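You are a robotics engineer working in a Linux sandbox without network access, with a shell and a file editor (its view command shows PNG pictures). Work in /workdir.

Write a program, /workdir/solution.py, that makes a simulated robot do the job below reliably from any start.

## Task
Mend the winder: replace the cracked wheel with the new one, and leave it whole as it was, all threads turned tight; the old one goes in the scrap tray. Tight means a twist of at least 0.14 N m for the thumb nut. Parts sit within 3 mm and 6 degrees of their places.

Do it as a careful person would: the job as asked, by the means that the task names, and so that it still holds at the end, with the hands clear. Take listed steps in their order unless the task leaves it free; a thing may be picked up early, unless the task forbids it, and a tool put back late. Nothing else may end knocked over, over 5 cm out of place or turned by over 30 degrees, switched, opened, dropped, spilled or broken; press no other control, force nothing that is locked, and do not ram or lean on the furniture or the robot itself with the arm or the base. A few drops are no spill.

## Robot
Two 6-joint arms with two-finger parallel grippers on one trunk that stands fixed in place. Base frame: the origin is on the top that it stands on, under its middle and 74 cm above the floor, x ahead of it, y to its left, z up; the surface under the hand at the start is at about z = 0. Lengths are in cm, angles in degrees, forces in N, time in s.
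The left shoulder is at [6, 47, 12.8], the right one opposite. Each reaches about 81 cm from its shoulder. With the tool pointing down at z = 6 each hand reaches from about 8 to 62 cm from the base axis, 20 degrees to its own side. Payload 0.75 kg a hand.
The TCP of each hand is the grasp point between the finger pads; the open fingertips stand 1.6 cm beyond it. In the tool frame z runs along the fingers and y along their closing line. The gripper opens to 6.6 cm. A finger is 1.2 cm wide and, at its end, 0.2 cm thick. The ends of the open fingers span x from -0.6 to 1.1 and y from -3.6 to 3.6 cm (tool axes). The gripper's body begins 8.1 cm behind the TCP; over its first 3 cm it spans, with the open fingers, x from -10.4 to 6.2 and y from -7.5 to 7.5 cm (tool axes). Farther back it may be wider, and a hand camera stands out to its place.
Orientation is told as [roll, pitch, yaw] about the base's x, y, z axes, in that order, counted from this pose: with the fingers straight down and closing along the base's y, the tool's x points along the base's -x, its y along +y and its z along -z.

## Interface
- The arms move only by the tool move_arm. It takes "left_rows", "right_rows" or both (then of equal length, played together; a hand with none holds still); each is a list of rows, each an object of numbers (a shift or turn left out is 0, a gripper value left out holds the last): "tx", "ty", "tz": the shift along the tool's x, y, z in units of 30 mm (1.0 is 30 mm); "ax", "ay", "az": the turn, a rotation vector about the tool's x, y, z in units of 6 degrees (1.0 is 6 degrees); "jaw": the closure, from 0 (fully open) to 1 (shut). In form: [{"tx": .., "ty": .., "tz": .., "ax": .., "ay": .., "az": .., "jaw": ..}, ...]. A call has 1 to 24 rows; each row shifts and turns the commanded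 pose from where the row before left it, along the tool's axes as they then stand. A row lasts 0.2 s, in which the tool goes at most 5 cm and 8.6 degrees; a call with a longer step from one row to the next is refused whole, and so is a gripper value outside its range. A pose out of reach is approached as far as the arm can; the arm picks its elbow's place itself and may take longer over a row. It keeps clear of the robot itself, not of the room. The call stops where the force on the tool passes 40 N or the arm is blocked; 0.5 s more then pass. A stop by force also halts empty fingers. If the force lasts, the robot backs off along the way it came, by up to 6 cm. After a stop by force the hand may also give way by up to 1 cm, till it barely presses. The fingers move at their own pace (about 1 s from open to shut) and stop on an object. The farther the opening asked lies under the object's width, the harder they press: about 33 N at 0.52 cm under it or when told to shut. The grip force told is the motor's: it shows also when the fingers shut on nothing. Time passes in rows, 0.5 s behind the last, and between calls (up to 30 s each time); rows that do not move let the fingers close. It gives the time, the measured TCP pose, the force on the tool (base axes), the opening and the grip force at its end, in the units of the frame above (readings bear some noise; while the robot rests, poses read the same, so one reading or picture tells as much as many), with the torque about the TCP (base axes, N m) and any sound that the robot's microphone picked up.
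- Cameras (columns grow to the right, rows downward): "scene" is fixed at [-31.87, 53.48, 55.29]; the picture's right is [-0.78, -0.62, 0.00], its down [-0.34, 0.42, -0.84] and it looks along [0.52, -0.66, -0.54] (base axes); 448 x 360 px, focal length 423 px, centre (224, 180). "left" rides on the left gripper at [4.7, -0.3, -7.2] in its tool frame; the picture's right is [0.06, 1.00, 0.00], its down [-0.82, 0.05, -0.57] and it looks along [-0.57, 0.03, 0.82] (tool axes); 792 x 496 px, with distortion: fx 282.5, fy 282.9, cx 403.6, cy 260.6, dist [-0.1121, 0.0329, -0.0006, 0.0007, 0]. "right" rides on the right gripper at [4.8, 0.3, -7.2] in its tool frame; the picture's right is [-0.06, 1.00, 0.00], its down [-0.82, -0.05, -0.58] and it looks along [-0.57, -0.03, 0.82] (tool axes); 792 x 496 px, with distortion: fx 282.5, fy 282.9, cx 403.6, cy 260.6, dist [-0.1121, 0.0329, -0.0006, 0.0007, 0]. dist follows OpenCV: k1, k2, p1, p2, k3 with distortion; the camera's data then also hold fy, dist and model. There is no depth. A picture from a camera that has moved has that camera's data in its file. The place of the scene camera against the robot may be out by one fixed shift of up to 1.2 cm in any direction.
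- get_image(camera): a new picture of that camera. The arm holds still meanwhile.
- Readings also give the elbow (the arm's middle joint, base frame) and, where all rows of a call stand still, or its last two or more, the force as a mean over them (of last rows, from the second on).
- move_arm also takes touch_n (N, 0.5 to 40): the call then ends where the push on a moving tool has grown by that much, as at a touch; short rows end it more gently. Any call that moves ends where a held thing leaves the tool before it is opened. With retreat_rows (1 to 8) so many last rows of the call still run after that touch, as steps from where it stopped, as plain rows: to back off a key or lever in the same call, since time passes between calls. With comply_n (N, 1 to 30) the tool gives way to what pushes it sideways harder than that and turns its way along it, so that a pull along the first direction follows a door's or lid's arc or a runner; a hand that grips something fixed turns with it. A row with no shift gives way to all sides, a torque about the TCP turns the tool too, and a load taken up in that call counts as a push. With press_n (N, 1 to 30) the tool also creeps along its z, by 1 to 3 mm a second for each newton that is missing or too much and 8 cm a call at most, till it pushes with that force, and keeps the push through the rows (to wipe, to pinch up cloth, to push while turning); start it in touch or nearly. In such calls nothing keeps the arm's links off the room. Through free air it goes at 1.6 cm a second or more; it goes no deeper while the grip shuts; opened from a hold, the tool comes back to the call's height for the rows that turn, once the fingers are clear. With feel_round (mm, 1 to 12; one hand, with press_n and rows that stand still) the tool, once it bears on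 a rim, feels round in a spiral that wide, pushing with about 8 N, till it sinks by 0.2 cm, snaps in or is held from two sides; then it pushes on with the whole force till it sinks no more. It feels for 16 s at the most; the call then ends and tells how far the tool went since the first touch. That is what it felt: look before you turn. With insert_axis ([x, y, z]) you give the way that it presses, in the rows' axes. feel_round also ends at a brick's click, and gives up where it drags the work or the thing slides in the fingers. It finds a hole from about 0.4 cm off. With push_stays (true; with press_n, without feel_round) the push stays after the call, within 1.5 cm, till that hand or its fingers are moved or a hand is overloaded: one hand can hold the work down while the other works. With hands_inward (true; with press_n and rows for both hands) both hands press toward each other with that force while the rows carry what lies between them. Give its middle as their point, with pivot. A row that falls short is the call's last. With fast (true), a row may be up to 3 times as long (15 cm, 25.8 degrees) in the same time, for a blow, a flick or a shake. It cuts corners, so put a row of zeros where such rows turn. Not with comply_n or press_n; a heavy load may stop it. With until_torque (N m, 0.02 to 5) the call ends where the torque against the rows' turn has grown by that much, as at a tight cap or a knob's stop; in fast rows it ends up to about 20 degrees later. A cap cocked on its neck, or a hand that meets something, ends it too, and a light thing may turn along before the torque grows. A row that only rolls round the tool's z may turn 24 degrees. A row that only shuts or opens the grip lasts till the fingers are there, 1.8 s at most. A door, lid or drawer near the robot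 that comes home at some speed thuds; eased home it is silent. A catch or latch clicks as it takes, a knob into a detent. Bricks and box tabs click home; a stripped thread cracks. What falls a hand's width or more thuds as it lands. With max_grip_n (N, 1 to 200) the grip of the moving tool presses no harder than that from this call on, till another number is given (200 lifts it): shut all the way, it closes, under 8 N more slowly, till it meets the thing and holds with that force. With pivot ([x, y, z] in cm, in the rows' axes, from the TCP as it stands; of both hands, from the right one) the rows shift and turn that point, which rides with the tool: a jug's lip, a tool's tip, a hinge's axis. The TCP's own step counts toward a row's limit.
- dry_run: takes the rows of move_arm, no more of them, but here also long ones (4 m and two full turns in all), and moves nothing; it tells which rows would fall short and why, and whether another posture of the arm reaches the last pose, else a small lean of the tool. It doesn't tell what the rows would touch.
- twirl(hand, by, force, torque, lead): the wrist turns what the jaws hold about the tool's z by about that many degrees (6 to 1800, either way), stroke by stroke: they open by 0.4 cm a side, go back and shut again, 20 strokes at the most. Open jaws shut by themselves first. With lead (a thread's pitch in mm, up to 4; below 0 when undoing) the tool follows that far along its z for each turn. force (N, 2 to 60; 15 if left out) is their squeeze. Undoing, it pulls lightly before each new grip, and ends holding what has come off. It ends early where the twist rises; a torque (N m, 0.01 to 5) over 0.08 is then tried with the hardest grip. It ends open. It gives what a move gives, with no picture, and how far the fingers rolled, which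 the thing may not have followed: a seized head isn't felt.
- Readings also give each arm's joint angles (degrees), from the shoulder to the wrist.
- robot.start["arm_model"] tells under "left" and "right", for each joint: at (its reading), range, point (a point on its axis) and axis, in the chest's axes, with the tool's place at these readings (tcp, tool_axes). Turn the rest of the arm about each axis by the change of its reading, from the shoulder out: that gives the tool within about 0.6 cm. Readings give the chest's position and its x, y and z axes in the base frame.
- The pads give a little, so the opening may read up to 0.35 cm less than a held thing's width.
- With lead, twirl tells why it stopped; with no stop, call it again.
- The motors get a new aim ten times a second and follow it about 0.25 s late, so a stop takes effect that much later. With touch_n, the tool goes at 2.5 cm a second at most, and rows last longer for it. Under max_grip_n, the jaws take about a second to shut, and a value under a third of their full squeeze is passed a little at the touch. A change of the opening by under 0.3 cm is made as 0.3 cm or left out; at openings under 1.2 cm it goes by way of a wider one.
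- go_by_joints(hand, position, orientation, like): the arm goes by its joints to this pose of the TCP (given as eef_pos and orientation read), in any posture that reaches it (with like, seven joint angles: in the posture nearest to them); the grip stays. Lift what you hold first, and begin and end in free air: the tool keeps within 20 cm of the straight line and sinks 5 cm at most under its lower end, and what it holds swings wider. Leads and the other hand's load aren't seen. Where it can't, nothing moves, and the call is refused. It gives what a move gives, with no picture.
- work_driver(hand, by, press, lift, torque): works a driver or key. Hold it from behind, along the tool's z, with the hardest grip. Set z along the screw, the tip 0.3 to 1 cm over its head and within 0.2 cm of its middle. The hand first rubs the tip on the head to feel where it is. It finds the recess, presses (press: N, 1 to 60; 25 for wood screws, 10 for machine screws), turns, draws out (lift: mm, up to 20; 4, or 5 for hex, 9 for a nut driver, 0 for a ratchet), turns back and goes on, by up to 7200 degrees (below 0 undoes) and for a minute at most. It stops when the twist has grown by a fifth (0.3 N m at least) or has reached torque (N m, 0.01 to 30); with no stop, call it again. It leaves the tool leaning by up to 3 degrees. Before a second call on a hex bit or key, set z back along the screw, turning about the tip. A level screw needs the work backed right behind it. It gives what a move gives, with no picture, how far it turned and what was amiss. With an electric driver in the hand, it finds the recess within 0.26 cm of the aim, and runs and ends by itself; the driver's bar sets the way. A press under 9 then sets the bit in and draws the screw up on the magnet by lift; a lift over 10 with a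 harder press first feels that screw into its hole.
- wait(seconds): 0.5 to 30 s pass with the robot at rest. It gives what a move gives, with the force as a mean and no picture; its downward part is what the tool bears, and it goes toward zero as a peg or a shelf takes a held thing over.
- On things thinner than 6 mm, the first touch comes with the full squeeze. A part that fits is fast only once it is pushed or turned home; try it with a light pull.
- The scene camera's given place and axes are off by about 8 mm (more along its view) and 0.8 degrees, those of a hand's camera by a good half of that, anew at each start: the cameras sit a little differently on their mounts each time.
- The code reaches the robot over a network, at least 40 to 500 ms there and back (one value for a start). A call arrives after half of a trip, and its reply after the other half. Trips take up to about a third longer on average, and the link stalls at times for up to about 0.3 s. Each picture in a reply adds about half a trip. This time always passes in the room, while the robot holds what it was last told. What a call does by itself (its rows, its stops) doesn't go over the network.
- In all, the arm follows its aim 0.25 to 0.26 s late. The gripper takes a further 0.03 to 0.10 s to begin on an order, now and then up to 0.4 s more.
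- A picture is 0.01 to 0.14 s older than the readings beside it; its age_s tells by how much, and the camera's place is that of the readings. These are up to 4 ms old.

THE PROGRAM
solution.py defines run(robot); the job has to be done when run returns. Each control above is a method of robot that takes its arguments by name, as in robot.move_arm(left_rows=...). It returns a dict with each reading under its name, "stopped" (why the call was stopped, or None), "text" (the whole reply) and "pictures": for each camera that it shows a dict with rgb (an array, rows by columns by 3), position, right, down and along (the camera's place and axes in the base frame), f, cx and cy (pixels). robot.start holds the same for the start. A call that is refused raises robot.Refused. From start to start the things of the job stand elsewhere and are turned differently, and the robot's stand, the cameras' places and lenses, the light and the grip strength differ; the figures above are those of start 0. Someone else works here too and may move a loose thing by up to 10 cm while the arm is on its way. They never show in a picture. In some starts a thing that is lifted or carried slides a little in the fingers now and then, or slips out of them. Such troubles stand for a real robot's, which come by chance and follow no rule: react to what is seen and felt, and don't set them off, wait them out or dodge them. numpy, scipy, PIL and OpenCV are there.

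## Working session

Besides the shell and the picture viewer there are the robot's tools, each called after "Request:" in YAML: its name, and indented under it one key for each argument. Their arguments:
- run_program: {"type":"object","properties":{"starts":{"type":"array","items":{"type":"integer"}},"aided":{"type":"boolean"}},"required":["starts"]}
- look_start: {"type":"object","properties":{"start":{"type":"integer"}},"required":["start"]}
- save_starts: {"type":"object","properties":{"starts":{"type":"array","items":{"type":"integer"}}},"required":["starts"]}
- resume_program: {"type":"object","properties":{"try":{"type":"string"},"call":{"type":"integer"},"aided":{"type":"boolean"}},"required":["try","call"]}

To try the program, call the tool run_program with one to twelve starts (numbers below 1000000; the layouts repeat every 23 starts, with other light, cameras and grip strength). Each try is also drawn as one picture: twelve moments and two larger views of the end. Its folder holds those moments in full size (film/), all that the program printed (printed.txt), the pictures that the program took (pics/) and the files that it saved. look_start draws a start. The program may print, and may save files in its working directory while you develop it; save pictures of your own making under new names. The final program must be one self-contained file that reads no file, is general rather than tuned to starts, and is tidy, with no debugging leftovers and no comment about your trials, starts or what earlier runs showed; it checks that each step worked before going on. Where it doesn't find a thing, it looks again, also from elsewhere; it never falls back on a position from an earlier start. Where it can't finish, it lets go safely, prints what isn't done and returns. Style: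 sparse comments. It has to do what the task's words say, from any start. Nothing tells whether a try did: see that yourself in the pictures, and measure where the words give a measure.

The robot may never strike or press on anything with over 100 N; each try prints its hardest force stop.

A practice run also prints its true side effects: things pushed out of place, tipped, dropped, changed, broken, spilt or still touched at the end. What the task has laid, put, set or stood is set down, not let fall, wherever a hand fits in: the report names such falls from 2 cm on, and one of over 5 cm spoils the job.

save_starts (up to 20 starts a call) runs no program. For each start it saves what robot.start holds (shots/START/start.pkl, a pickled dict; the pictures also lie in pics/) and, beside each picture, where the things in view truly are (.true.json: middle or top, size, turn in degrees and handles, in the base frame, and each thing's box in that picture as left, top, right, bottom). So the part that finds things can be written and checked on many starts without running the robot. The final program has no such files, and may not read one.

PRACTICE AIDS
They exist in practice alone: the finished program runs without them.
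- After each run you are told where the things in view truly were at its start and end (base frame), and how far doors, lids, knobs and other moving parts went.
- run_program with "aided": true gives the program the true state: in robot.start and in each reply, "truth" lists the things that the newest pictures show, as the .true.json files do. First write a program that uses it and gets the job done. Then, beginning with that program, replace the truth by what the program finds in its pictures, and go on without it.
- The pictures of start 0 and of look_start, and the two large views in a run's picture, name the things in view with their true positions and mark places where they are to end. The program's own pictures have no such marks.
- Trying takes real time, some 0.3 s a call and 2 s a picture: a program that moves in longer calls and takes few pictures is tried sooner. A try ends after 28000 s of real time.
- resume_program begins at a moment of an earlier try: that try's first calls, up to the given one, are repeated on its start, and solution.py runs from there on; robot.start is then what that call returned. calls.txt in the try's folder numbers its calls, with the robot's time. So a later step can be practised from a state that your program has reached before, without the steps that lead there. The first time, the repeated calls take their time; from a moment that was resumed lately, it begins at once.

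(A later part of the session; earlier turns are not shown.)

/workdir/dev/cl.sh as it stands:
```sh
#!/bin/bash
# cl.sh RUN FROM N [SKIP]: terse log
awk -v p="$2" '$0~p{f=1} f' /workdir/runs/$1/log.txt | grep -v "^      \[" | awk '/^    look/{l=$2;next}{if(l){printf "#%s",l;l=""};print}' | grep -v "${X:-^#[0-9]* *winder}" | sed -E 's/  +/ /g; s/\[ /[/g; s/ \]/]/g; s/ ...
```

Request:
resume_program:
  try: "045_start169"
  call: 150
  aided: true

```text
start 169: the program ran to its end; ended at 463 s after 67 calls; force stops 0; side effects: none; picture: runs/046_start169/film.png
truly, at the start (base frame, cm): bobbin winder middle [19.2, -1.9, 3.8], turned -92.0 degrees; new wheel middle [16.8, -27.9, 2.5], turned 120.0 degrees; bearing bridge middle [19.3, 1.1, 4.1], turned -92.0 degrees; crank middle [19.3, 1.6, 7.2], turned -92.0 degrees; thumb nut middle [19.3, 1.1, 7.0], turned -92.0 degrees; cracked wheel middle [19.3, 1.1, 3.5], turned -92.0 degrees; winder leaflet middle [40.8, 2.6, 13.3], turned -93.0 degrees; spare wheel board middle [17.1, -21.8, 1.0], turned -65.0 degrees; scrap tray middle [8.6, 21.7, 1.3], turned -95.0 degrees
truly, at the end (base frame, cm): bobbin winder middle [19.2, -1.9, 3.8], turned -92.0 degrees; new wheel middle [16.8, -27.9, 2.5], turned 120.0 degrees; bearing bridge middle [19.3, 1.1, 4.1], turned -92.0 degrees; crank middle [33.3, 36.4, 1.9], turned 164.0 degrees; thumb nut middle [23.6, 32.1, 0.8], turned -65.0 degrees; cracked wheel middle [19.3, 1.1, 3.5], turned -92.0 degrees; spare wheel board middle [17.1, -21.8, 1.0], turned -65.0 degrees; scrap tray middle [8.6, 21.7, 1.3], turned -95.0 degrees; winder leaflet middle [40.8, 2.6, 13.3], turned -93.0 degrees; folded teal t-shirt middle [25.6, 77.6,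 3.0], turned -89.0 degrees; folded teal t-shirt middle [26.2, 78.1, 1.0], turned -91.0 degrees
The winder is mended and the cracked wheel is in the scrap tray.
```

```bash
cd /workdir && r=$(ls runs | tail -1); echo $r; X=zzz dev/cl.sh $r 'FIND crank' 200 | grep -E "search|MISS|DONE|plan.*(left|right)|lower|in_hand" | head -20
```

```text
046_start169
#7 search crank 20.0 ... True [30.0 7.4 0.3] [0. 0. -93.4] TRUE [29.5 8.0 0.] yaw -94 tilt 0
 plan crank [-5.3 0. 1.9] ('left', array([0. , 18. , -173.4])) 0.6s
 lower left 4.1 10.0 touched False dz 0.0 
#10 in_hand 0.89/10 hold [-1.4 5.2 3.2] [17.4 -2.8 -80.2] at [29.7 7.5 9.9] [0.3 0.3 -94.2] TRUE [29.3 8.2 9.6] yaw -94 tilt 0
#11 in_hand 0.83/10 hold [-1.6 5.1 3.3] [17.8 -2.6 -79.7] at [33.4 35.7 5.4] [0.8 0. 148.9] TRUE [32.8 36.4 5.1] yaw 146 tilt 6
 lower left 4.1 6.0 touched True dz 1.6 [33.6 35.7 0.1] [0.5 0.2 150.5]
 search crank 12.0 ... False TRUE [32.9 36.3 0.] yaw 148 tilt 0
!! MISS in release : the crank is not where it was ...
#13 search crank 20.0 ... True [33.9 35.9 0.1] [0. 0. 148.7] TRUE [32.9 36.3 0.] yaw 148 tilt 0
 plan crank [0. 0. 0.2] ('left', array([0. , 0. , -19.3])) 0.2s
 lower left 2.2 10.0 touched False dz -0.0 
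#16 in_hand 0.63/51 0.67/55 hold [0.2 -0.0 2.1] [-1.4 -4.1 -166.9] at [33.4 35.9 5.4] [1.3 -4. 146.9] TRUE [32.8 36.5 4.9] yaw 146 tilt 5
#17 in_hand 0.66/53 0.67/55 hold [0.2 -0.0 2.1] [-1.2 -3.5 -166.8] at [33.7 35.9 5.8] [-0.2 1.1 164.9] TRUE [32.8 36.5 5.7] yaw 165 tilt 0
 lower left 2.6 6.0 touched True dz 1.5 [33.5 35.9 0.0] [-0.1 -0.1 164.8]
DONE TRUE [32.7 36.5 0.] yaw 164 tilt 0
```

```bash
cd /workdir; ls; wc -l src/*.py; cat src/a_head.py src/b_edges.py
```

```text
__pycache__
dev
pics
runs
shots
solution.py
src
src_bak1
src_bak2
src_bak3
src_bak4
src_bak5
start0
   66 src/a_head.py
  298 src/b_edges.py
  136 src/c_shapes.py
  196 src/d_arm.py
  155 src/e_site.py
  184 src/f_plan.py
  115 src/g_eyes.py
  543 src/h_job.py
 1693 total
"""Replace the bobbin winder's cracked wheel, guided by the hand cameras."""
import copy
from collections import Counter
from itertools import cycle, product

import cv2
import numpy as np
from scipy.spatial.transform import Rotation

rad, deg, norm, inv = np.radians, np.degrees, np.linalg.norm, np.linalg.inv
DOWN = np.diag([-1.0, 1.0, -1.0])
UP = np.array([0.0, 0.0, 1.0])


def first(pair):
    return pair[0]


def rot(v):
    return Rotation.from_rotvec(v).as_matrix()


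def rvec(R):
    return Rotation.from_matrix(R).as_rotvec()


def pose(R=np.eye(3), p=(0, 0, 0)):
    T = np.eye(4)
    T[:3, :3], T[:3, 3] = R, p
    return T


def flat(x=0.0, y=0.0, z=0.0, yaw=0.0):
    return pose(rot(UP * rad(yaw)), (x, y, z))


def yaw_of(T):
    return deg(np.arctan2(T[1, 0], T[0, 0]))


def tilt_of(T):
    return deg(np.arccos(np.clip(T[2, 2], -1, 1)))


def wrap(angle, period=360):
    return (angle + period / 2) % period - period / 2


def apply(T, X):
    return np.asarray(X, float) @ T[:3, :3].T + T[:3, 3]


def diff(A, B):
    return np.r_[B[:3, 3] - A[:3, 3], rvec(B[:3, :3] @ A[:3, :3].T)]


def nudge(T, d):
    return pose(rot(d[3:]) @ T[:3, :3], T[:3, 3] + d[:3])


def shifted(T, d):
    return pose(T[:3, :3], T[:3, 3] + d)


def raised(T, height):
    return shifted(T, UP * height)


# ---------------------------------------------------------------- edge models

# Expected change of log colour on crossing an edge outward; ANY takes either sign.
ANY = (0.0, 0.0, 0.0)
GREEN = (0.9, -0.9, 0.0)
YELLOW = (-0.7, 0.0, 0.7)
RED = (-0.8, 0.8, 0.0)
DARK = (0.33, 0.33, 0.33)
LIGHT = (-0.33, -0.33, -0.33)


def circle(r, x=0.0, y=0.0, n=40):
    a = (np.arange(n) + 0.5) * 2 * np.pi / n
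    out = np.c_[np.cos(a), np.sin(a)]
    return out * r + (x, y), out


def segment(a, b, n):
    a, b = np.array(a, float), np.array(b, float)
    d = (b - a) / norm(b - a)
    return a + np.outer((np.arange(n) + 0.5) / n, b - a), np.tile([d[1], -d[0]], (n, 1))


def rectangle(x0, x1, y0, y1, r=0.0, counts=(20, 20)):
    parts = [segment((x0 + r, y0), (x1 - r, y0), counts[0]), segment((x1, y0 + r), (x1, y1 - r), counts[1]),
             segment((x1 - r, y1), (x0 + r, y1), counts[0]), segment((x0, y1 - r), (x0, y0 + r), counts[1])]
    if r:
        pts, out = circle(r, n=16)
        parts.append((pts + np.where(out > 0, (x1 - r, y1 - r), (x0 + r, y0 + r)), out))
    return np.vstack([p[0] for p in parts]), np.vstack([p[1] for p in parts])


def arc(outline, keep):
    return outline[0][keep(outline[1])], outline[1][keep(outline[1])]


class Shape:
    """Sampled edges of a rigid thing, and the simple solids with which it hides edges.

    The edges hold for lines of sight whose cosine to axis is at least cone.
    """

    axis, cone, upside_down = UP, 0.0, False

    def __init__(self, *stack):
        self.P, self.out, self.along, self.colour = (np.zeros((0, 3)) for _ in range(4))
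        self.side, self.skin, self.tint, self.leeway = np.zeros(0), np.zeros((0, 3)), (0, 0), 0
        self.cylinders, self.boxes = [], []
        for shape, z in stack:
            self.add(shape.P + UP * z, shape.out, shape.along, shape.colour, shape.side)
            self.boxes += [np.add(box, UP * z) for box in shape.boxes]
            self.cylinders += [np.add(cylinder, (0, 0, 0, z, z)) for cylinder in shape.cylinders]

    def add(self, P, out, along, colour, side=0):
        self.P, self.side = np.vstack([self.P, P]), np.r_[self.side, np.broadcast_to(side, len(P))]
        self.out = np.vstack([self.out, np.broadcast_to(out, P.shape)])
        self.along = np.vstack([self.along, np.broadcast_to(along, P.shape)])
        self.colour = np.vstack([self.colour, np.broadcast_to(colour, P.shape)])

    def line(self, a, b, n, out, colour):
        self.add(np.linspace(a, b, n), out, np.subtract(b, a) / norm(np.subtract(b, a)), colour)

    def edge(self, outline, z, colour=ANY, side=0):
        """side 1 or -1 keeps the edge only where its outward wall faces the camera, or faces away."""
        pts, out = outline
        out = np.c_[out, np.zeros(len(out))]
        self.add(np.c_[pts, np.full(len(pts), z)], out, np.cross(UP, out), colour, side)

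    def silhouette(self, outline, z0, z1, colour=ANY):
        self.edge(outline, z0, colour, 1)
        self.edge(outline, z1, colour, -1)

    def paint(self, points, z, tint, leeway):
        """Points on the surface, and the chroma that they show."""
        self.skin, self.tint, self.leeway = np.c_[points, np.full(len(points), z)], tint, leeway

    def hides(self, eye, X):
        """Which points X are hidden from eye; both in the shape's frame."""
        d = eye - X
        length = norm(d, axis=1)
        d = d / length[:, None]
        d = np.where(abs(d) < 1e-9, 1e-9, d)
        hidden = np.zeros(len(X), bool)
        for lo, hi in self.boxes:
            a, b = (lo - X) / d, (hi - X) / d
            enter, leave = np.minimum(a, b).max(1), np.maximum(a, b).min(1)
            hidden |= np.minimum(leave, length) > np.maximum(enter, 0.25)
        for x, y, r, z0, z1 in self.cylinders:
            q = X[:, :2] - (x, y)
            a, b = (d[:, :2] ** 2).sum(1), (q * d[:, :2]).sum(1)
            root = b * b - a * ((q * q).sum(1) - r * r)
            s = np.sqrt(np.maximum(root, 0))
            u, v = (z0 - X[:, 2]) / d[:, 2], (z1 - X[:, 2]) / d[:, 2]
            enter, leave = np.maximum((-b - s) / a, np.minimum(u, v)), np.minimum((-b + s) / a, np.maximum(u, v))
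            hidden |= (root > 0) & (np.minimum(leave, length) > np.maximum(enter, 0.25))
        return hidden


class View:
    """One picture, with the camera's pose C in the frame that its things are placed in."""

    def __init__(self, pic, C=None):
        self.rgb = np.ascontiguousarray(pic['rgb'])
        self.img = cv2.GaussianBlur(self.rgb.astype(np.float32), (0, 0), 0.7)
        self.height, self.width = self.rgb.shape[:2]
        self.f = np.array([pic['f'], pic.get('fy', pic['f'])], float)
        self.centre = np.array([pic['cx'], pic['cy']], float)
        self.dist = np.array(pic.get('dist', np.zeros(5)), float)
        given = pose(Rotation.from_matrix(np.c_[pic['right'], pic['down'], pic['along']]).as_matrix(), pic['position'])
        self.C = given if C is None else C
        self.mask = np.zeros((self.height, self.width), np.uint8)

    def project(self, X):
        Y = (X - self.C[:3, 3]) @ self.C[:3, :3]
        depth = np.maximum(Y[..., 2], 0.2)
        x, y = np.clip(Y[..., 0] / depth, -2.5, 2.5), np.clip(Y[..., 1] / depth, -2.5, 2.5)
        k1, k2, p1, p2, k3 = self.dist
        r = x * x + y * y
        s = 1 + r * (k1 + r * (k2 + r * k3))
        uv = np.stack([x * s + 2 * p1 * x * y + p2 * (r + 2 * x * x), y * s + p1 * (r + 2 * y * y) + 2 * p2 * x * y], -1)
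        return uv * self.f + self.centre

    def sample(self, image, uv, border=cv2.BORDER_REPLICATE):
        uv = uv.astype(np.float32)
        return cv2.remap(image, uv[..., 0], uv[..., 1], cv2.INTER_LINEAR, borderMode=border)

    def clear(self, uv, margin=3):
        ok = ((uv >= margin) & (uv < (self.width - 1 - margin, self.height - 1 - margin))).all(-1)
        ij = np.where(ok[..., None], uv, 0).round().astype(int)
        return ok & (self.mask[ij[..., 1], ij[..., 0]] == 0)

    def tints(self):
        """Chroma, which shadows hardly change, and the sharpness of the changes in brightness."""
        log = np.log(cv2.GaussianBlur(self.img, (0, 0), 1.5) + 5)
        slopes = [cv2.Sobel(log.mean(2), -1, *d, scale=1 / 8) for d in ((0, 1), (1, 0))]
        return log[..., :2] - log[..., 1:], np.hypot(*slopes)

    def exposed(self, X, others):
        ok = self.clear(self.project(X))
        for other, T in others:
            ok &= ~other.hides(apply(inv(T), self.C[:3, 3]), apply(inv(T), X))
        return ok

    def visible(self, shape, T, others=()):
        eye = apply(inv(T), self.C[:3, 3])
        facing = (shape.side * ((eye - shape.P) * shape.out).sum(1) >= 0) & (abs(eye @ shape.axis) >= shape.cone * norm(eye))
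        return np.flatnonzero(facing & self.exposed(apply(T, shape.P), [(shape, T), *others]))

    def off_colour(self, shape, T, others=()):
        if not shape.leeway:
            return False
        X = apply(T, shape.skin)
        rgb = self.sample(self.img, self.project(X)[None])[0]
        log = np.log(rgb[self.exposed(X, others) & (rgb.max(1) < 235)] + 5)
        return len(log) > 2 and norm(np.median(log[:, :2] - log[:, 1:], 0) - shape.tint) > shape.leeway

    def normals(self, shape, T, index):
        P = shape.P[index]
        uv = self.project(apply(T, P))
        t = self.project(apply(T, P + 0.02 * shape.along[index])) - uv
        o = self.project(apply(T, P + 0.02 * shape.out[index])) - uv
        n = np.c_[t[:, 1], -t[:, 0]] / (norm(t, axis=1)[:, None] + 1e-9)
        return uv, n * np.where((n * o).sum(1) < 0, -1, 1)[:, None]

    def profiles(self, uv, n, colour, reach):
        """Edge strength and colour slope along each normal, at whole pixels from -reach to reach."""
        steps = np.arange(-reach - 3, reach + 4)
        line = uv[:, None] + n[:, None] * steps[None, :, None]
        t = np.c_[-n[:, 1], n[:, 0]][:, None]
        prof = sum(self.sample(self.img, line + k * t) for k in (-1.5, 0, 1.5)) / 3
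        slope = (prof[:, 4:-2] - prof[:, 2:-4]) / 2
        level = (prof[:, :-6] + prof[:, 1:-5] + prof[:, 5:-1] + prof[:, 6:]) / 4 + 10
        g = slope / level
        signed = (g * colour[:, None]).sum(2)
        strength = np.where(colour.any(1)[:, None], signed, norm(g, axis=2) * 0.58)
        return np.maximum(strength, 0), slope

    def find_edges(self, uv, n, colour, reach):
        """Offset of the likeliest edge along each normal, and a weight from 0 to 1."""
        strength, slope = self.profiles(uv, n, colour, reach + 1)
        steps = np.arange(-reach, reach + 1)
        mid = strength[:, 1:-1]
        peak = (mid >= strength[:, :-2]) & (mid >= strength[:, 2:])
        score = peak * mid / (mid + 0.06) * np.exp(-(steps / (reach + 0.5)) ** 2)
        k, rows = score.argmax(1) + 1, np.arange(len(uv))
        a, b, c = ((slope[rows, k + j] * slope[rows, k]).sum(1) for j in (-1, 0, 1))
        fine = np.clip((c - a) / (2 * np.maximum(2 * b - a - c, 1e-6)), -0.8, 0.8)
        weight = np.clip((strength[rows, k] - 0.012) / 0.035, 0, 1) * (score.max(1) > 0)
        return k - reach - 1 + fine, weight


class Fit:
    """A fitted pose T; support is the share of visible edge samples that found their edge."""

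    def __init__(self, T=None, shape=None, support=0.0, count=0, cov=None):
        self.T, self.shape, self.support, self.count, self.cov = T, shape, support, count, cov
        self.merit = support * count


def swivel(lever):
    """Turns a small motion about a point at lever from a pose into the motion of that pose."""
    A = np.eye(6)
    A[:3, 3:] = np.cross(lever, np.eye(3)).T
    return A


def spread(shift, turn, lever=(0, 0, 0)):
    """Covariance of a pose that may be shifted (cm), and turned (degrees) about a point at lever from it."""
    A = swivel(lever) * np.r_[np.broadcast_to(shift, 3), rad(np.broadcast_to(turn, 3))]
    return A @ A.T


def fit_shape(view, shape, T, cov, others=(), reaches=(8, 5, 3, 2, 2), anchor=None):
    """Fit the shape's pose to the picture's edges, from T on; cov is how far it may lie from anchor."""
    anchor, prior = T if anchor is None else anchor, inv(cov)
    for reach in reaches:
        index = view.visible(shape, T, others)
        if len(index) < 8:
            return Fit(T, shape)
        uv, n = view.normals(shape, T, index)
        offset, weight = view.find_edges(uv, n, shape.colour[index], reach)
        P, goal = shape.P[index], uv + n * offset[:, None]

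        def misses(U):
            return ((view.project(apply(U, P)) - goal) * n).sum(1)

        J = np.stack([(misses(nudge(T, e * 1e-4)) - misses(T)) / 1e-4 for e in np.eye(6)], 1)
        for scale in (0.6, 0.4, 0.3):
            r = misses(T)
            w = 0.5 * weight / (1 + (r / (scale * reach)) ** 2) ** 2 / max(1, reach / 3) ** 2
            H = J.T @ (J * w[:, None]) + prior
            T = nudge(T, -np.linalg.solve(H, J.T @ (w * r) + prior @ diff(anchor, T)))
    good = weight * (abs(misses(T)) < 1.1)
    return Fit(T, shape, good.mean(), good.sum(), inv(H))


def best_fit(view, shapes, guesses, cov, others=(), jitter=0.3):
    """The best fit of these shapes from these guesses, tried again from around itself in case it has caught a wrong edge."""
    fits = [(fit_shape(view, shape, T, cov, others, reaches), T)
            for shape in shapes for T in guesses for reaches in ((12, 9, 6, 4, 3, 2), (5, 4, 3, 2))]
    best, anchor = max(fits, key=lambda f: f[0].merit)
    for _ in range(2):
        around = [shifted(best.T, d * jitter) for d in np.r_[np.eye(3), -np.eye(3), np.zeros((1, 3))]]
        again = max((fit_shape(view, best.shape, T, cov, others, anchor=anchor) for T in around), key=lambda f: f.merit)
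        best, gain = max(best, again, key=lambda f: f.merit), again.merit - best.merit
        if gain < 0.05 * best.merit:
            break
    return best


def candidates(view, shape, centre, radius, attitudes, cell, count):
    """Likeliest poses of the shape in these attitudes near centre, from the picture laid flat at each edge's height."""
    middle = np.r_[(shape.P.min(0) + shape.P.max(0))[:2] / 2, 0]
    half, pad = int(radius / cell), int(norm(shape.P - middle, axis=1).max() / cell) + 2
    steps = np.arange(-half - pad, half + pad + 1) * cell
    grid = np.stack(np.meshgrid(centre[0] + steps, centre[1] + steps, [0.0], indexing='ij'), -1)[:, :, 0]
    pixels = cell * view.f[0] / view.C[2, 3]
    picture = np.log(cv2.GaussianBlur(view.img, (0, 0), 0.3 * pixels) + 10)
    slopes, maps = {}, {}

    def edge_map(level, direction, colour):
        if level not in slopes:
            uv = view.project(grid + UP * level * cell)
            laid = view.sample(picture, uv)
            seen = cv2.erode(view.clear(uv).astype(np.uint8), np.ones((3, 3), np.uint8))[..., None]
            slopes[level] = [cv2.Sobel(laid, -1, *d, scale=1 / 4) * seen for d in ((0, 1), (1, 0))]
        if (level, direction, colour) not in maps:
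            c, s = np.float32([np.cos(direction * np.pi / 8), np.sin(direction * np.pi / 8)])
            gx, gy = slopes[level]
            across, along = c * gx + s * gy, c * gy - s * gx
            if any(colour):
                across, along = across @ np.float32(colour), along @ np.float32(colour)
            else:
                across, along = norm(across, axis=2) * 0.58, norm(along, axis=2) * 0.58
            strength = np.maximum(across - abs(along) - 0.02, 0)
            maps[level, direction, colour] = cv2.blur(cv2.dilate(strength / (strength + 0.1), np.ones((2, 2))), (2, 2), anchor=(0, 0))
        return maps[level, direction, colour]

    size, found = 2 * half + 1, []
    for A in attitudes:
        A = shifted(A, -A[:3, :3] @ middle * (1, 1, 0))
        cells, out = (apply(A, shape.P) / cell).round().astype(int), np.cross(shape.along @ A[:3, :3].T, UP)
        out *= np.sign((out * (shape.out @ A[:3, :3].T)).sum(1))[:, None]
        directions = (np.arctan2(out[:, 1], out[:, 0]) * 8 / np.pi).round().astype(int) % 16
        score = np.zeros((size, size), np.float32)
        for (i, j, level), direction, colour in zip(cells + (pad, pad, 0), directions, shape.colour):
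            score += edge_map(level, direction, tuple(colour))[i:i + size, j:j + size]
        for _ in range(count):
            i, j = np.unravel_index(score.argmax(), score.shape)
            found.append((score[i, j], shifted(A, grid[i + pad, j + pad])))
            score[max(i - 4, 0):i + 5, max(j - 4, 0):j + 5] = 0
    best, P = [], shape.P[::9]
    for _, T in sorted(found, key=lambda f: -f[0]):
        if len(best) < count and all(norm(apply(T, P) - apply(U, P), axis=1).max() > 4 * cell for U in best):
            best.append(T)
    return best
```

```bash
cd /workdir; cat src/c_shapes.py src/d_arm.py
```

```text
# ---------------------------------------------------------------- the things

AXLE_TOP = 7.7
STEEL, BRASS = (0.02, 0.02), (0.14, 0.43)


def finger_shape(opening):
    S = Shape()
    for s in (-1, 1):
        for a, b, out, n in (((-0.08, -0.006, 1.607), (0.62, -0.006, 1.607), (0, 0, 1), 5),
                             ((-0.273, 0.016, 1.35), (-2.351, 0.599, -4.3), (-1, 0, 0), 30),
                             ((0.866, 0.3, 1.3), (1.453, 1.655, -1.7), (0, 1, 0), 16),
                             ((2.354, 1.1, -4.327), (2.51, 2.6, -4.327), (1, 0, 1), 12)):
            a, b = (np.add(p, (0, opening / 2, 0)) * (1, s, 1) for p in (a, b))
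            S.line(a, b, n, np.multiply(out, (1, s, 1)), DARK)
    return S


def mask_fingers(view, tool, opening):
    blade = [(-0.4, -0.03, 1.7), (0.8, -0.03, 1.7), (0.8, 0.25, 1.7), (-0.4, 0.25, 1.7), (-2.7, 0.6, -5),
             (2.1, 0.6, -4), (2.1, 2.9, -4), (-2.7, 3, -5)]
    knuckle = [(2.4, 0.5, -4.2), (2.6, 4.2, -4.2), (3.1, 0.5, -5), (3.1, 4.2, -5), (-2, 0.7, -6), (-2, 4.2, -6), (2.5, 4.2, -6)]
    for s in (-1, 1):
        for hull in (blade, knuckle):
            X = np.add(hull, (0, opening / 2, 0)) * (1, s, 1)
            X = (X[:, None] + X[None]).reshape(-1, 3) / 2
            cv2.fillConvexPoly(view.mask, cv2.convexHull(view.project(apply(tool, X)).astype(np.int32)), 1)
    view.mask = cv2.dilate(view.mask, np.ones((5, 5), np.uint8))


def base_shape():
    """The winder without its loose parts; the origin is under the axle and x points to the spool pin's end."""
    S = Shape()
    S.silhouette(rectangle(-6.48, 12.48, -6.58, 6.58, 1.43, (36, 26)), 0, 1.38, GREEN)
    S.edge(rectangle(3.9, 10.5, -5.95, -4.85, 0, (14, 3)), 1.49, YELLOW)
    S.edge(circle(1.3, 10.2, 3.8, 20), 1.49, RED)
    S.edge(circle(0.8, 10, -2.8, 12), 2.99, ANY, -1)
    S.edge(circle(1.03, 5.45, 0, 16), 4.33, ANY, -1)
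    S.edge(circle(1.08, n=20), 1.75, YELLOW)
    S.edge(circle(0.295, n=10), AXLE_TOP, LIGHT)
    for y in (-5.41, 5.41):
        S.edge(circle(0.148, 0, y, 8), 5.16, LIGHT)
        S.edge(circle(0.78, 0, y, 12), 3.6)
        S.cylinders += [(0, y, 0.75, 1.4, 3.55), (0, y, 0.3, 3.5, 4.9)]
    S.cylinders += [(0, 0, 0.5, 1.8, 7.4), (5.45, 0, 1, 1, 4.2), (10.2, 3.8, 0.25, 1.4, 6.5), (10, -2.8, 0.8, 1.4, 2.85)]
    S.boxes += [np.array([(-6.2, -6.3, -2), (12.2, 6.3, 1.3)])]
    return S


def wheel_shape(tyre, tint):
    S = Shape()
    S.silhouette(circle(4.2, n=60), 0.4, 1.02, tyre)
    S.edge(circle(3.7, n=60), 1.28, LIGHT)
    S.edge(circle(3.3, n=40), 1.28, DARK)
    S.edge(circle(1.36, n=24), 3.48)
    S.edge(circle(0.535, n=16), 3.48, DARK)
    S.paint(np.r_[circle(0.95, n=8)[0], circle(2.6, n=8)[0]], [3.48] * 8 + [1] * 8, tint, 0.22)
    S.cylinders += [(0, 0, 4.1, 0.2, 0.8), (0, 0, 1.36, 0, 3.4)]
    return S


def bridge_shape():
    S = Shape()
    S.silhouette(rectangle(-2.1, 2.1, -6.4, 6.4, 0, (8, 24)), 0.1, 1.03)
    S.edge(circle(1.5, n=32), 1.03)
    S.paint([(x, y) for x in (-1.2, 1.2) for y in (-5, -3.7, -2.4, 2.4, 3.7, 5)], 1.03, (-0.3, 0.15), 0.25)
    for s in (-1, 1):
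        S.edge(circle(0.385, 0, 5.41 * s, 10), 1.03, DARK)
        S.boxes += [np.sort([(-2.05, 1.5 * s, 0), (2.05, 6.35 * s, 0.95)], 0), np.sort([(1.5 * s, -1.5, 0), (2.05 * s, 1.5, 0.95)], 0)]
    return S


def crank_shape():
    S = Shape()
    S.edge(arc(circle(1.3, n=32), lambda out: abs(out[:, 1]) > 0.45), 1.04)
    S.edge(circle(0.528, n=16), 1.04, DARK)
    S.edge(arc(circle(1.48, 3.59, 0, 32), lambda out: out[:, 0] > -0.9), 0.96)
    S.edge(segment((-4.6, -0.565), (-1.4, -0.565), 10), 0.95)
    S.edge(segment((-1.4, 0.565), (-4.6, 0.565), 10), 0.95)
    S.edge(circle(0.6, -5.34, 0, 12), 3.72, ANY, -1)
    S.paint(np.r_[circle(0.8, 3.6, 0, 6)[0], circle(0.9, n=6)[0], [(-2, 0), (-3, 0)]], 1, STEEL, 0.2)
    S.boxes += [np.array([(-6, -0.5, 0.1), (3, 0.5, 0.8)])]
    S.cylinders += [(0, 0, 1.25, 0, 0.9), (3.6, 0, 1.43, 0, 0.9), (-5.4, 0, 0.7, 0.7, 3.6)]
    S.cone = 0.45
    return S


def knob_is_under(view, T):
    """Whether the crank shows its bare bar where the knob should stand."""
    uv = view.project(apply(T, [np.linspace((a, 0, 1), (b, 0, 1), 5) for a, b in ((-5.6, -5.1), (-4, -2.6))]))
    end, bar = np.median(np.log(view.sample(view.img, uv) + 5), 1)
    return view.clear(uv).all() and abs(end - bar).max() < 0.4


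def flank_shape():
    """The crank as it looks from its side."""
    S = Shape()
    for s in (-1, 1):
        rims = [arc(rim, lambda out: s * out[:, 1] > 0.5) for rim in (circle(1.3, n=20), circle(1.48, 3.59, 0, 24))]
        bar = segment((-3.6 + 2.1 * s, 0.565 * s), (-3.6 - 2.1 * s, 0.565 * s), 14)
        for (pts, out), low, high in zip(rims + [bar], (0, 0.05, 0.23), (1.03, 1.0, 0.93)):
            out = np.c_[out, np.zeros(len(out))]
            for z, way in ((low, -1.2), (high, 1.2)):
                S.add(np.c_[pts, np.full(len(pts), z)], out + way * UP, np.cross(UP, out), LIGHT, 1)
        S.line((-5.39 + 0.54 * s, 0, 1.4), (-5.39 + 0.82 * s, 0, 2.7), 4, (s, 0, 0), DARK)
    S.line((-5.7, 0, 3.79), (-5.08, 0, 3.79), 4, UP, DARK)
    S.paint([(x, 0) for x in (-4.5, -3.5, -2.5, -0.5, 0.5, 3, 4)], 0.55, STEEL, 0.2)
    S.axis, S.cone = (0, 1, 0), 0.6
    return S


def nut_shape(collar=0.0):
    """The nut; upside down, it shows a collar of this height."""
    S = Shape()
    S.edge(circle(1.308, n=36), 1.5 - collar)
    S.edge(circle(1.37, n=28), 0.15, ANY, 1)
    S.edge(circle(0.445 if collar else 0.43, n=18), 1.5)
    if collar:
        S.edge(circle(0.91, n=24), 1.5)
    S.paint(circle(0.68 if collar else 0.87, n=12)[0], 1.5, (0.22, 0.9), 0.45)
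    S.cylinders += [(0, 0, 1.3, 0, 1.45 - collar), (0, 0, 0.89, 0, 1.45)]
    S.upside_down = collar > 0
    return S


def tray_shape():
    S = Shape()
    S.silhouette(rectangle(-6.5, 6.5, -6.5, 6.5, 1.0, (20, 20)), 0, 2.6, RED)
    for s in (-1, 1):
        S.boxes += [np.sort([(6 * s, -6, 0), (6.4 * s, 6, 2.5)], 0), np.sort([(-6, 6 * s, 0), (6, 6.4 * s, 2.5)], 0)]
    return S


BASE = base_shape()


# ---------------------------------------------------------------- the arms

JOINTS = [0, 1, 3, 4, 5, 6]
SLACK = rad([0.27, 0.72, 0.42, 0.2, 0.22, 0.35])
SWING_LIMIT = rad(76.0)
WRIST = (0, 0, -20)
OPEN = 6.6
LEAST_ROOM = 5.0
FINGERTIPS = np.array([(x, y, 1.6) for x in (-1, 1) for y in (-4, 0, 4)])
UNDERSIDE = np.array([(x, y, -5.5) for x in (-3.5, 3.5) for y in (-7.5, 0, 7.5)]
                     + [(x, y, z) for x, z in ((-10.4, -9.3), (6.2, -6.5)) for y in (-2.3, 2.3)])
ROW = ('tx', 'ty', 'tz', 'ax', 'ay', 'az')


class Arm:
    """One arm. T is the true tool pose: the readings, corrected by joint offsets that the camera measures."""

    def __init__(self, robot, side):
        self.robot, self.side, self.sign = robot, side, 1 if side == 'left' else -1
        model, chest = robot.start['arm_model'][side], np.array(robot.start['chest position'])
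        self.q = self.zero = rad(model['at'])[JOINTS]
        self.limits = rad(model['range'])[JOINTS]
        self.points = np.array(model['point'])[JOINTS] + chest
        self.axes = np.array(model['axis'])[JOINTS]
        self.axes /= norm(self.axes, axis=1)[:, None]
        self.home = pose(Rotation.from_matrix(np.array(model['tool_axes']).T).as_matrix(), model['tcp'] + chest)
        right, along = np.array([0.06 * self.sign, 0.9982, 0]), np.array([-0.574, 0.0345 * self.sign, 0.818])
        self.mount = pose(Rotation.from_matrix(np.c_[right, np.cross(along, right), along]).as_matrix(),
                          (4.745, -0.28 * self.sign, -7.175))
        self.offset = np.zeros(6)
        self.held, self.hold = None, None
        self.room, self.mishaps = LEAST_ROOM, []
        self.read(robot.start)
        self.aim = self.q.copy()

    def chain(self, q):
        """Tool pose and Jacobian at joint angles q."""
        G, axes, points = np.eye(4), [], []
        for axis, point, R in zip(self.axes, self.points, rot(self.axes * (q - self.zero)[:, None])):
            axes.append(G[:3, :3] @ axis)
            points.append(apply(G, point))
            G = G @ pose(R, point - R @ point)
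        T, axes = G @ self.home, np.array(axes)
        return T, np.r_[np.cross(axes, T[:3, 3] - np.array(points)).T, axes.T]

    def solve(self, T, q):
        for _ in range(40):
            F, J = self.chain(q)
            step = np.linalg.solve(J, diff(F, T))
            q = q + step * min(1, 0.4 / max(abs(step).max(), 1e-9))
            if abs(step).max() < 1e-4:
                break
        return q

    def read(self, reply):
        side = self.side
        turn = Rotation.from_euler('xyz', reply[side + '_orientation'], degrees=True).as_matrix()
        self.q = self.solve(pose(turn @ DOWN, reply[side + '_eef_pos']), rad(reply[side + '_joint angles'])[JOINTS])
        self.force, self.torque = np.array(reply[side + '_ft_force']), np.array(reply[side + '_wrist_torque'])
        self.opening, self.squeeze = reply[side + '_opening'], reply[side + '_grip_force']
        self.reply = reply

    @property
    def T(self):
        return self.chain(self.q + self.offset)[0]

    def hull(self):
        return self.held.hull(self.hold) if self.held else FINGERTIPS

    def load(self):
        return [(self.held.shape, self.T @ self.hold)] if self.held else []

    def swing(self, T):
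        wrist = apply(T, WRIST) - self.points[1]
        return np.arctan2(-self.sign * wrist[1], wrist[0])

    def heading(self, T, R):
        """The yaw of the attitude R, counted from the middle of the wrist's range at T."""
        middle = -self.sign * deg(self.swing(T))
        return middle + wrap(yaw_of(R @ DOWN) - middle)

    def stretch(self, T):
        return norm(apply(T, WRIST) - self.points[1])

    def strain(self, T, margin):
        """How far (cm or degrees) T is beyond the arm's range less a margin; the upper arm may lean outward by room."""
        swing, stretch = self.swing(T), self.stretch(T)
        roll = wrap(deg(swing) + self.sign * yaw_of(T @ pose(DOWN)))
        beyond = max(abs(stretch - 39) - 20, deg(swing - self.offset[0] - SWING_LIMIT) + margin, (abs(roll) - 160) / 10)
        if beyond > 0:
            return beyond
        q = self.solve(T, np.r_[swing, rad([0, 80, 0, 100, roll])])
        joints = abs(q - self.offset - self.limits.mean(1)) - np.diff(self.limits)[:, 0] / 2
        outward = -30 * np.sin(q[1]) * np.sin(q[0])
        X = apply(self.chain(q - self.offset)[0], np.r_[UNDERSIDE, FINGERTIPS]) - self.points[0]
        from_foot = (norm(X[:, :2], axis=1) + np.maximum(0, X[:, 2] - 0.5)).min()
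        return max(0, deg(joints).max() + 3, 15 - deg(q[4]), abs(deg(q[3])) - 80,
                   3 * (outward - self.room + 0.7 * margin), 3 * (11.4 + 0.5 * margin - from_foot))

    def reaches(self, T, margin):
        return not self.strain(T, margin)

    def route(self, start, goal, step):
        """Poses on a straight line from start to goal, rolling the way that the wrist allows."""
        ends = []
        for T in (start, goal):
            tilt = np.cross(T[:3, 2], UP)
            tilt *= np.arccos(min(1, -T[2, 2])) / max(norm(tilt), 1e-9)
            ends.append(np.r_[T[:3, 3], tilt, rad(self.heading(T, rot(-tilt) @ T[:3, :3]))])
        d = ends[1] - ends[0]
        n = int(max(1, np.ceil(norm(d[:3]) / step), np.ceil(deg(norm(d[3:])) / 7)))
        return [pose(rot(v[3:6]) @ rot(UP * v[6]) @ DOWN, v[:3]) for v in np.linspace(ends[0], ends[1], n + 1)[1:]]

    def rows(self, aims):
        rows, last = [], self.chain(self.aim)[0]
        for aim in aims:
            T = self.chain(aim)[0]
            step = inv(last) @ T
            rows.append(dict(zip(ROW, map(float, np.r_[step[:3, 3] / 3, deg(rvec(step[:3, :3])) / 6]))))
            last = T
        return rows

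    def send(self, rows, **options):
        self.read(self.robot.move_arm(**{self.side + '_rows': rows}, **options))
        return bool(self.reply['stopped']) or 'out of reach' in self.reply['text']

    def follow(self, poses, free=True, **options):
        """Go through true poses, leading each joint by its frictional slack. False if the move was cut short."""
        q, aims, lead = self.q, [self.aim], np.zeros(6)
        for T in poses:
            before, q = q, self.solve(T, q + self.offset) - self.offset
            lead = np.clip(lead + (q - before) / rad(0.12), -1, 1)
            aim = q + lead * SLACK
            d = diff(self.chain(aims[-1])[0], self.chain(aim)[0])
            n = 1 + int(max(norm(d[:3]) / 4.7, deg(norm(d[3:])) / 8.3))
            aims += list(np.linspace(aims[-1], aim, n + 1)[1:])
        aims = aims[1:]
        for k in range(0, len(aims), 24):
            if self.send(self.rows(aims[k:k + 24]), **options):
                self.aim = self.q.copy()
                return False
            self.aim = aims[k:k + 24][-1]
        if free:
            lag = self.aim - self.q
            miss = np.where(abs(lead) == 1, lag - lead * SLACK, lag - np.clip(lag, -SLACK, SLACK))
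            self.aim = self.aim - 0.5 * miss - 0.5 * (miss - np.clip(miss, -rad(0.4), rad(0.4)))
        return True

    def move(self, T, step=3.0, **options):
        return self.follow(self.route(self.T, T, step), **options)

    def lift(self, height, step=1.0, **options):
        return self.move(raised(self.T, height), step, **options)

    def roll(self, angle, **options):
        """Turn the wrist alone, counter-clockwise seen from above."""
        n = min(24, 1 + int(abs(angle) / 7))
        stopped = self.send([dict(az=-angle / n / 6)] * n, **options)
        self.aim = self.q.copy() if stopped else self.aim + np.eye(6)[5] * self.sign * rad(angle)
        return not stopped

    def settle(self, T, within=0.07, tries=6, point=(0, 0, 0)):
        for _ in range(tries):
            e = apply(T, point) - apply(self.T, point)
            if norm(e * (1, 1, 0.5)) < within and deg(norm(diff(self.T, T)[3:])) < 1:
                return True
            self.move(T)
        return False

    def jaws(self, opening, newtons=200):
        self.send([dict(jaw=float(np.clip(1 - opening / OPEN, 0, 1)))], max_grip_n=newtons)

    def look(self):
        view = View(self.robot.get_image(camera=self.side)['pictures'][self.side], self.T @ self.mount)
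        mask_fingers(view, self.T, self.opening)
        view.arm, view.q = self, self.q
        return view

    def camera(self, q):
        return self.chain(q + self.offset)[0] @ self.mount

    def calibrate(self, pic):
        """Find the camera's true mount from the outline of the fingers."""
        view, shape, cov = View(pic, self.mount), finger_shape(self.opening), spread(0.6, 0.6, self.mount[:3, 3])
        guesses = [pose(p=self.mount[:3, :3] @ (a, b, c)) for a in (-0.4, 0.4) for b in (-0.4, 0.4) for c in (-1, 0, 1)]
        best = max((fit_shape(view, shape, T, cov, (), (24, 16, 10, 6, 4, 2, 2), np.eye(4)) for T in guesses), key=lambda f: f.count)
        if best.support > 0.6:
            self.mount = inv(best.T) @ self.mount
        return best.support > 0.6


def hand(point, yaw, lean=0.0, side=0.0):
    """Tool pose with the fingers down and closing across the direction yaw; the wrist leans toward yaw."""
    return pose(rot(UP * rad(yaw)) @ rot((0, rad(lean), 0)) @ rot((rad(side), 0, 0)) @ DOWN, point)
```

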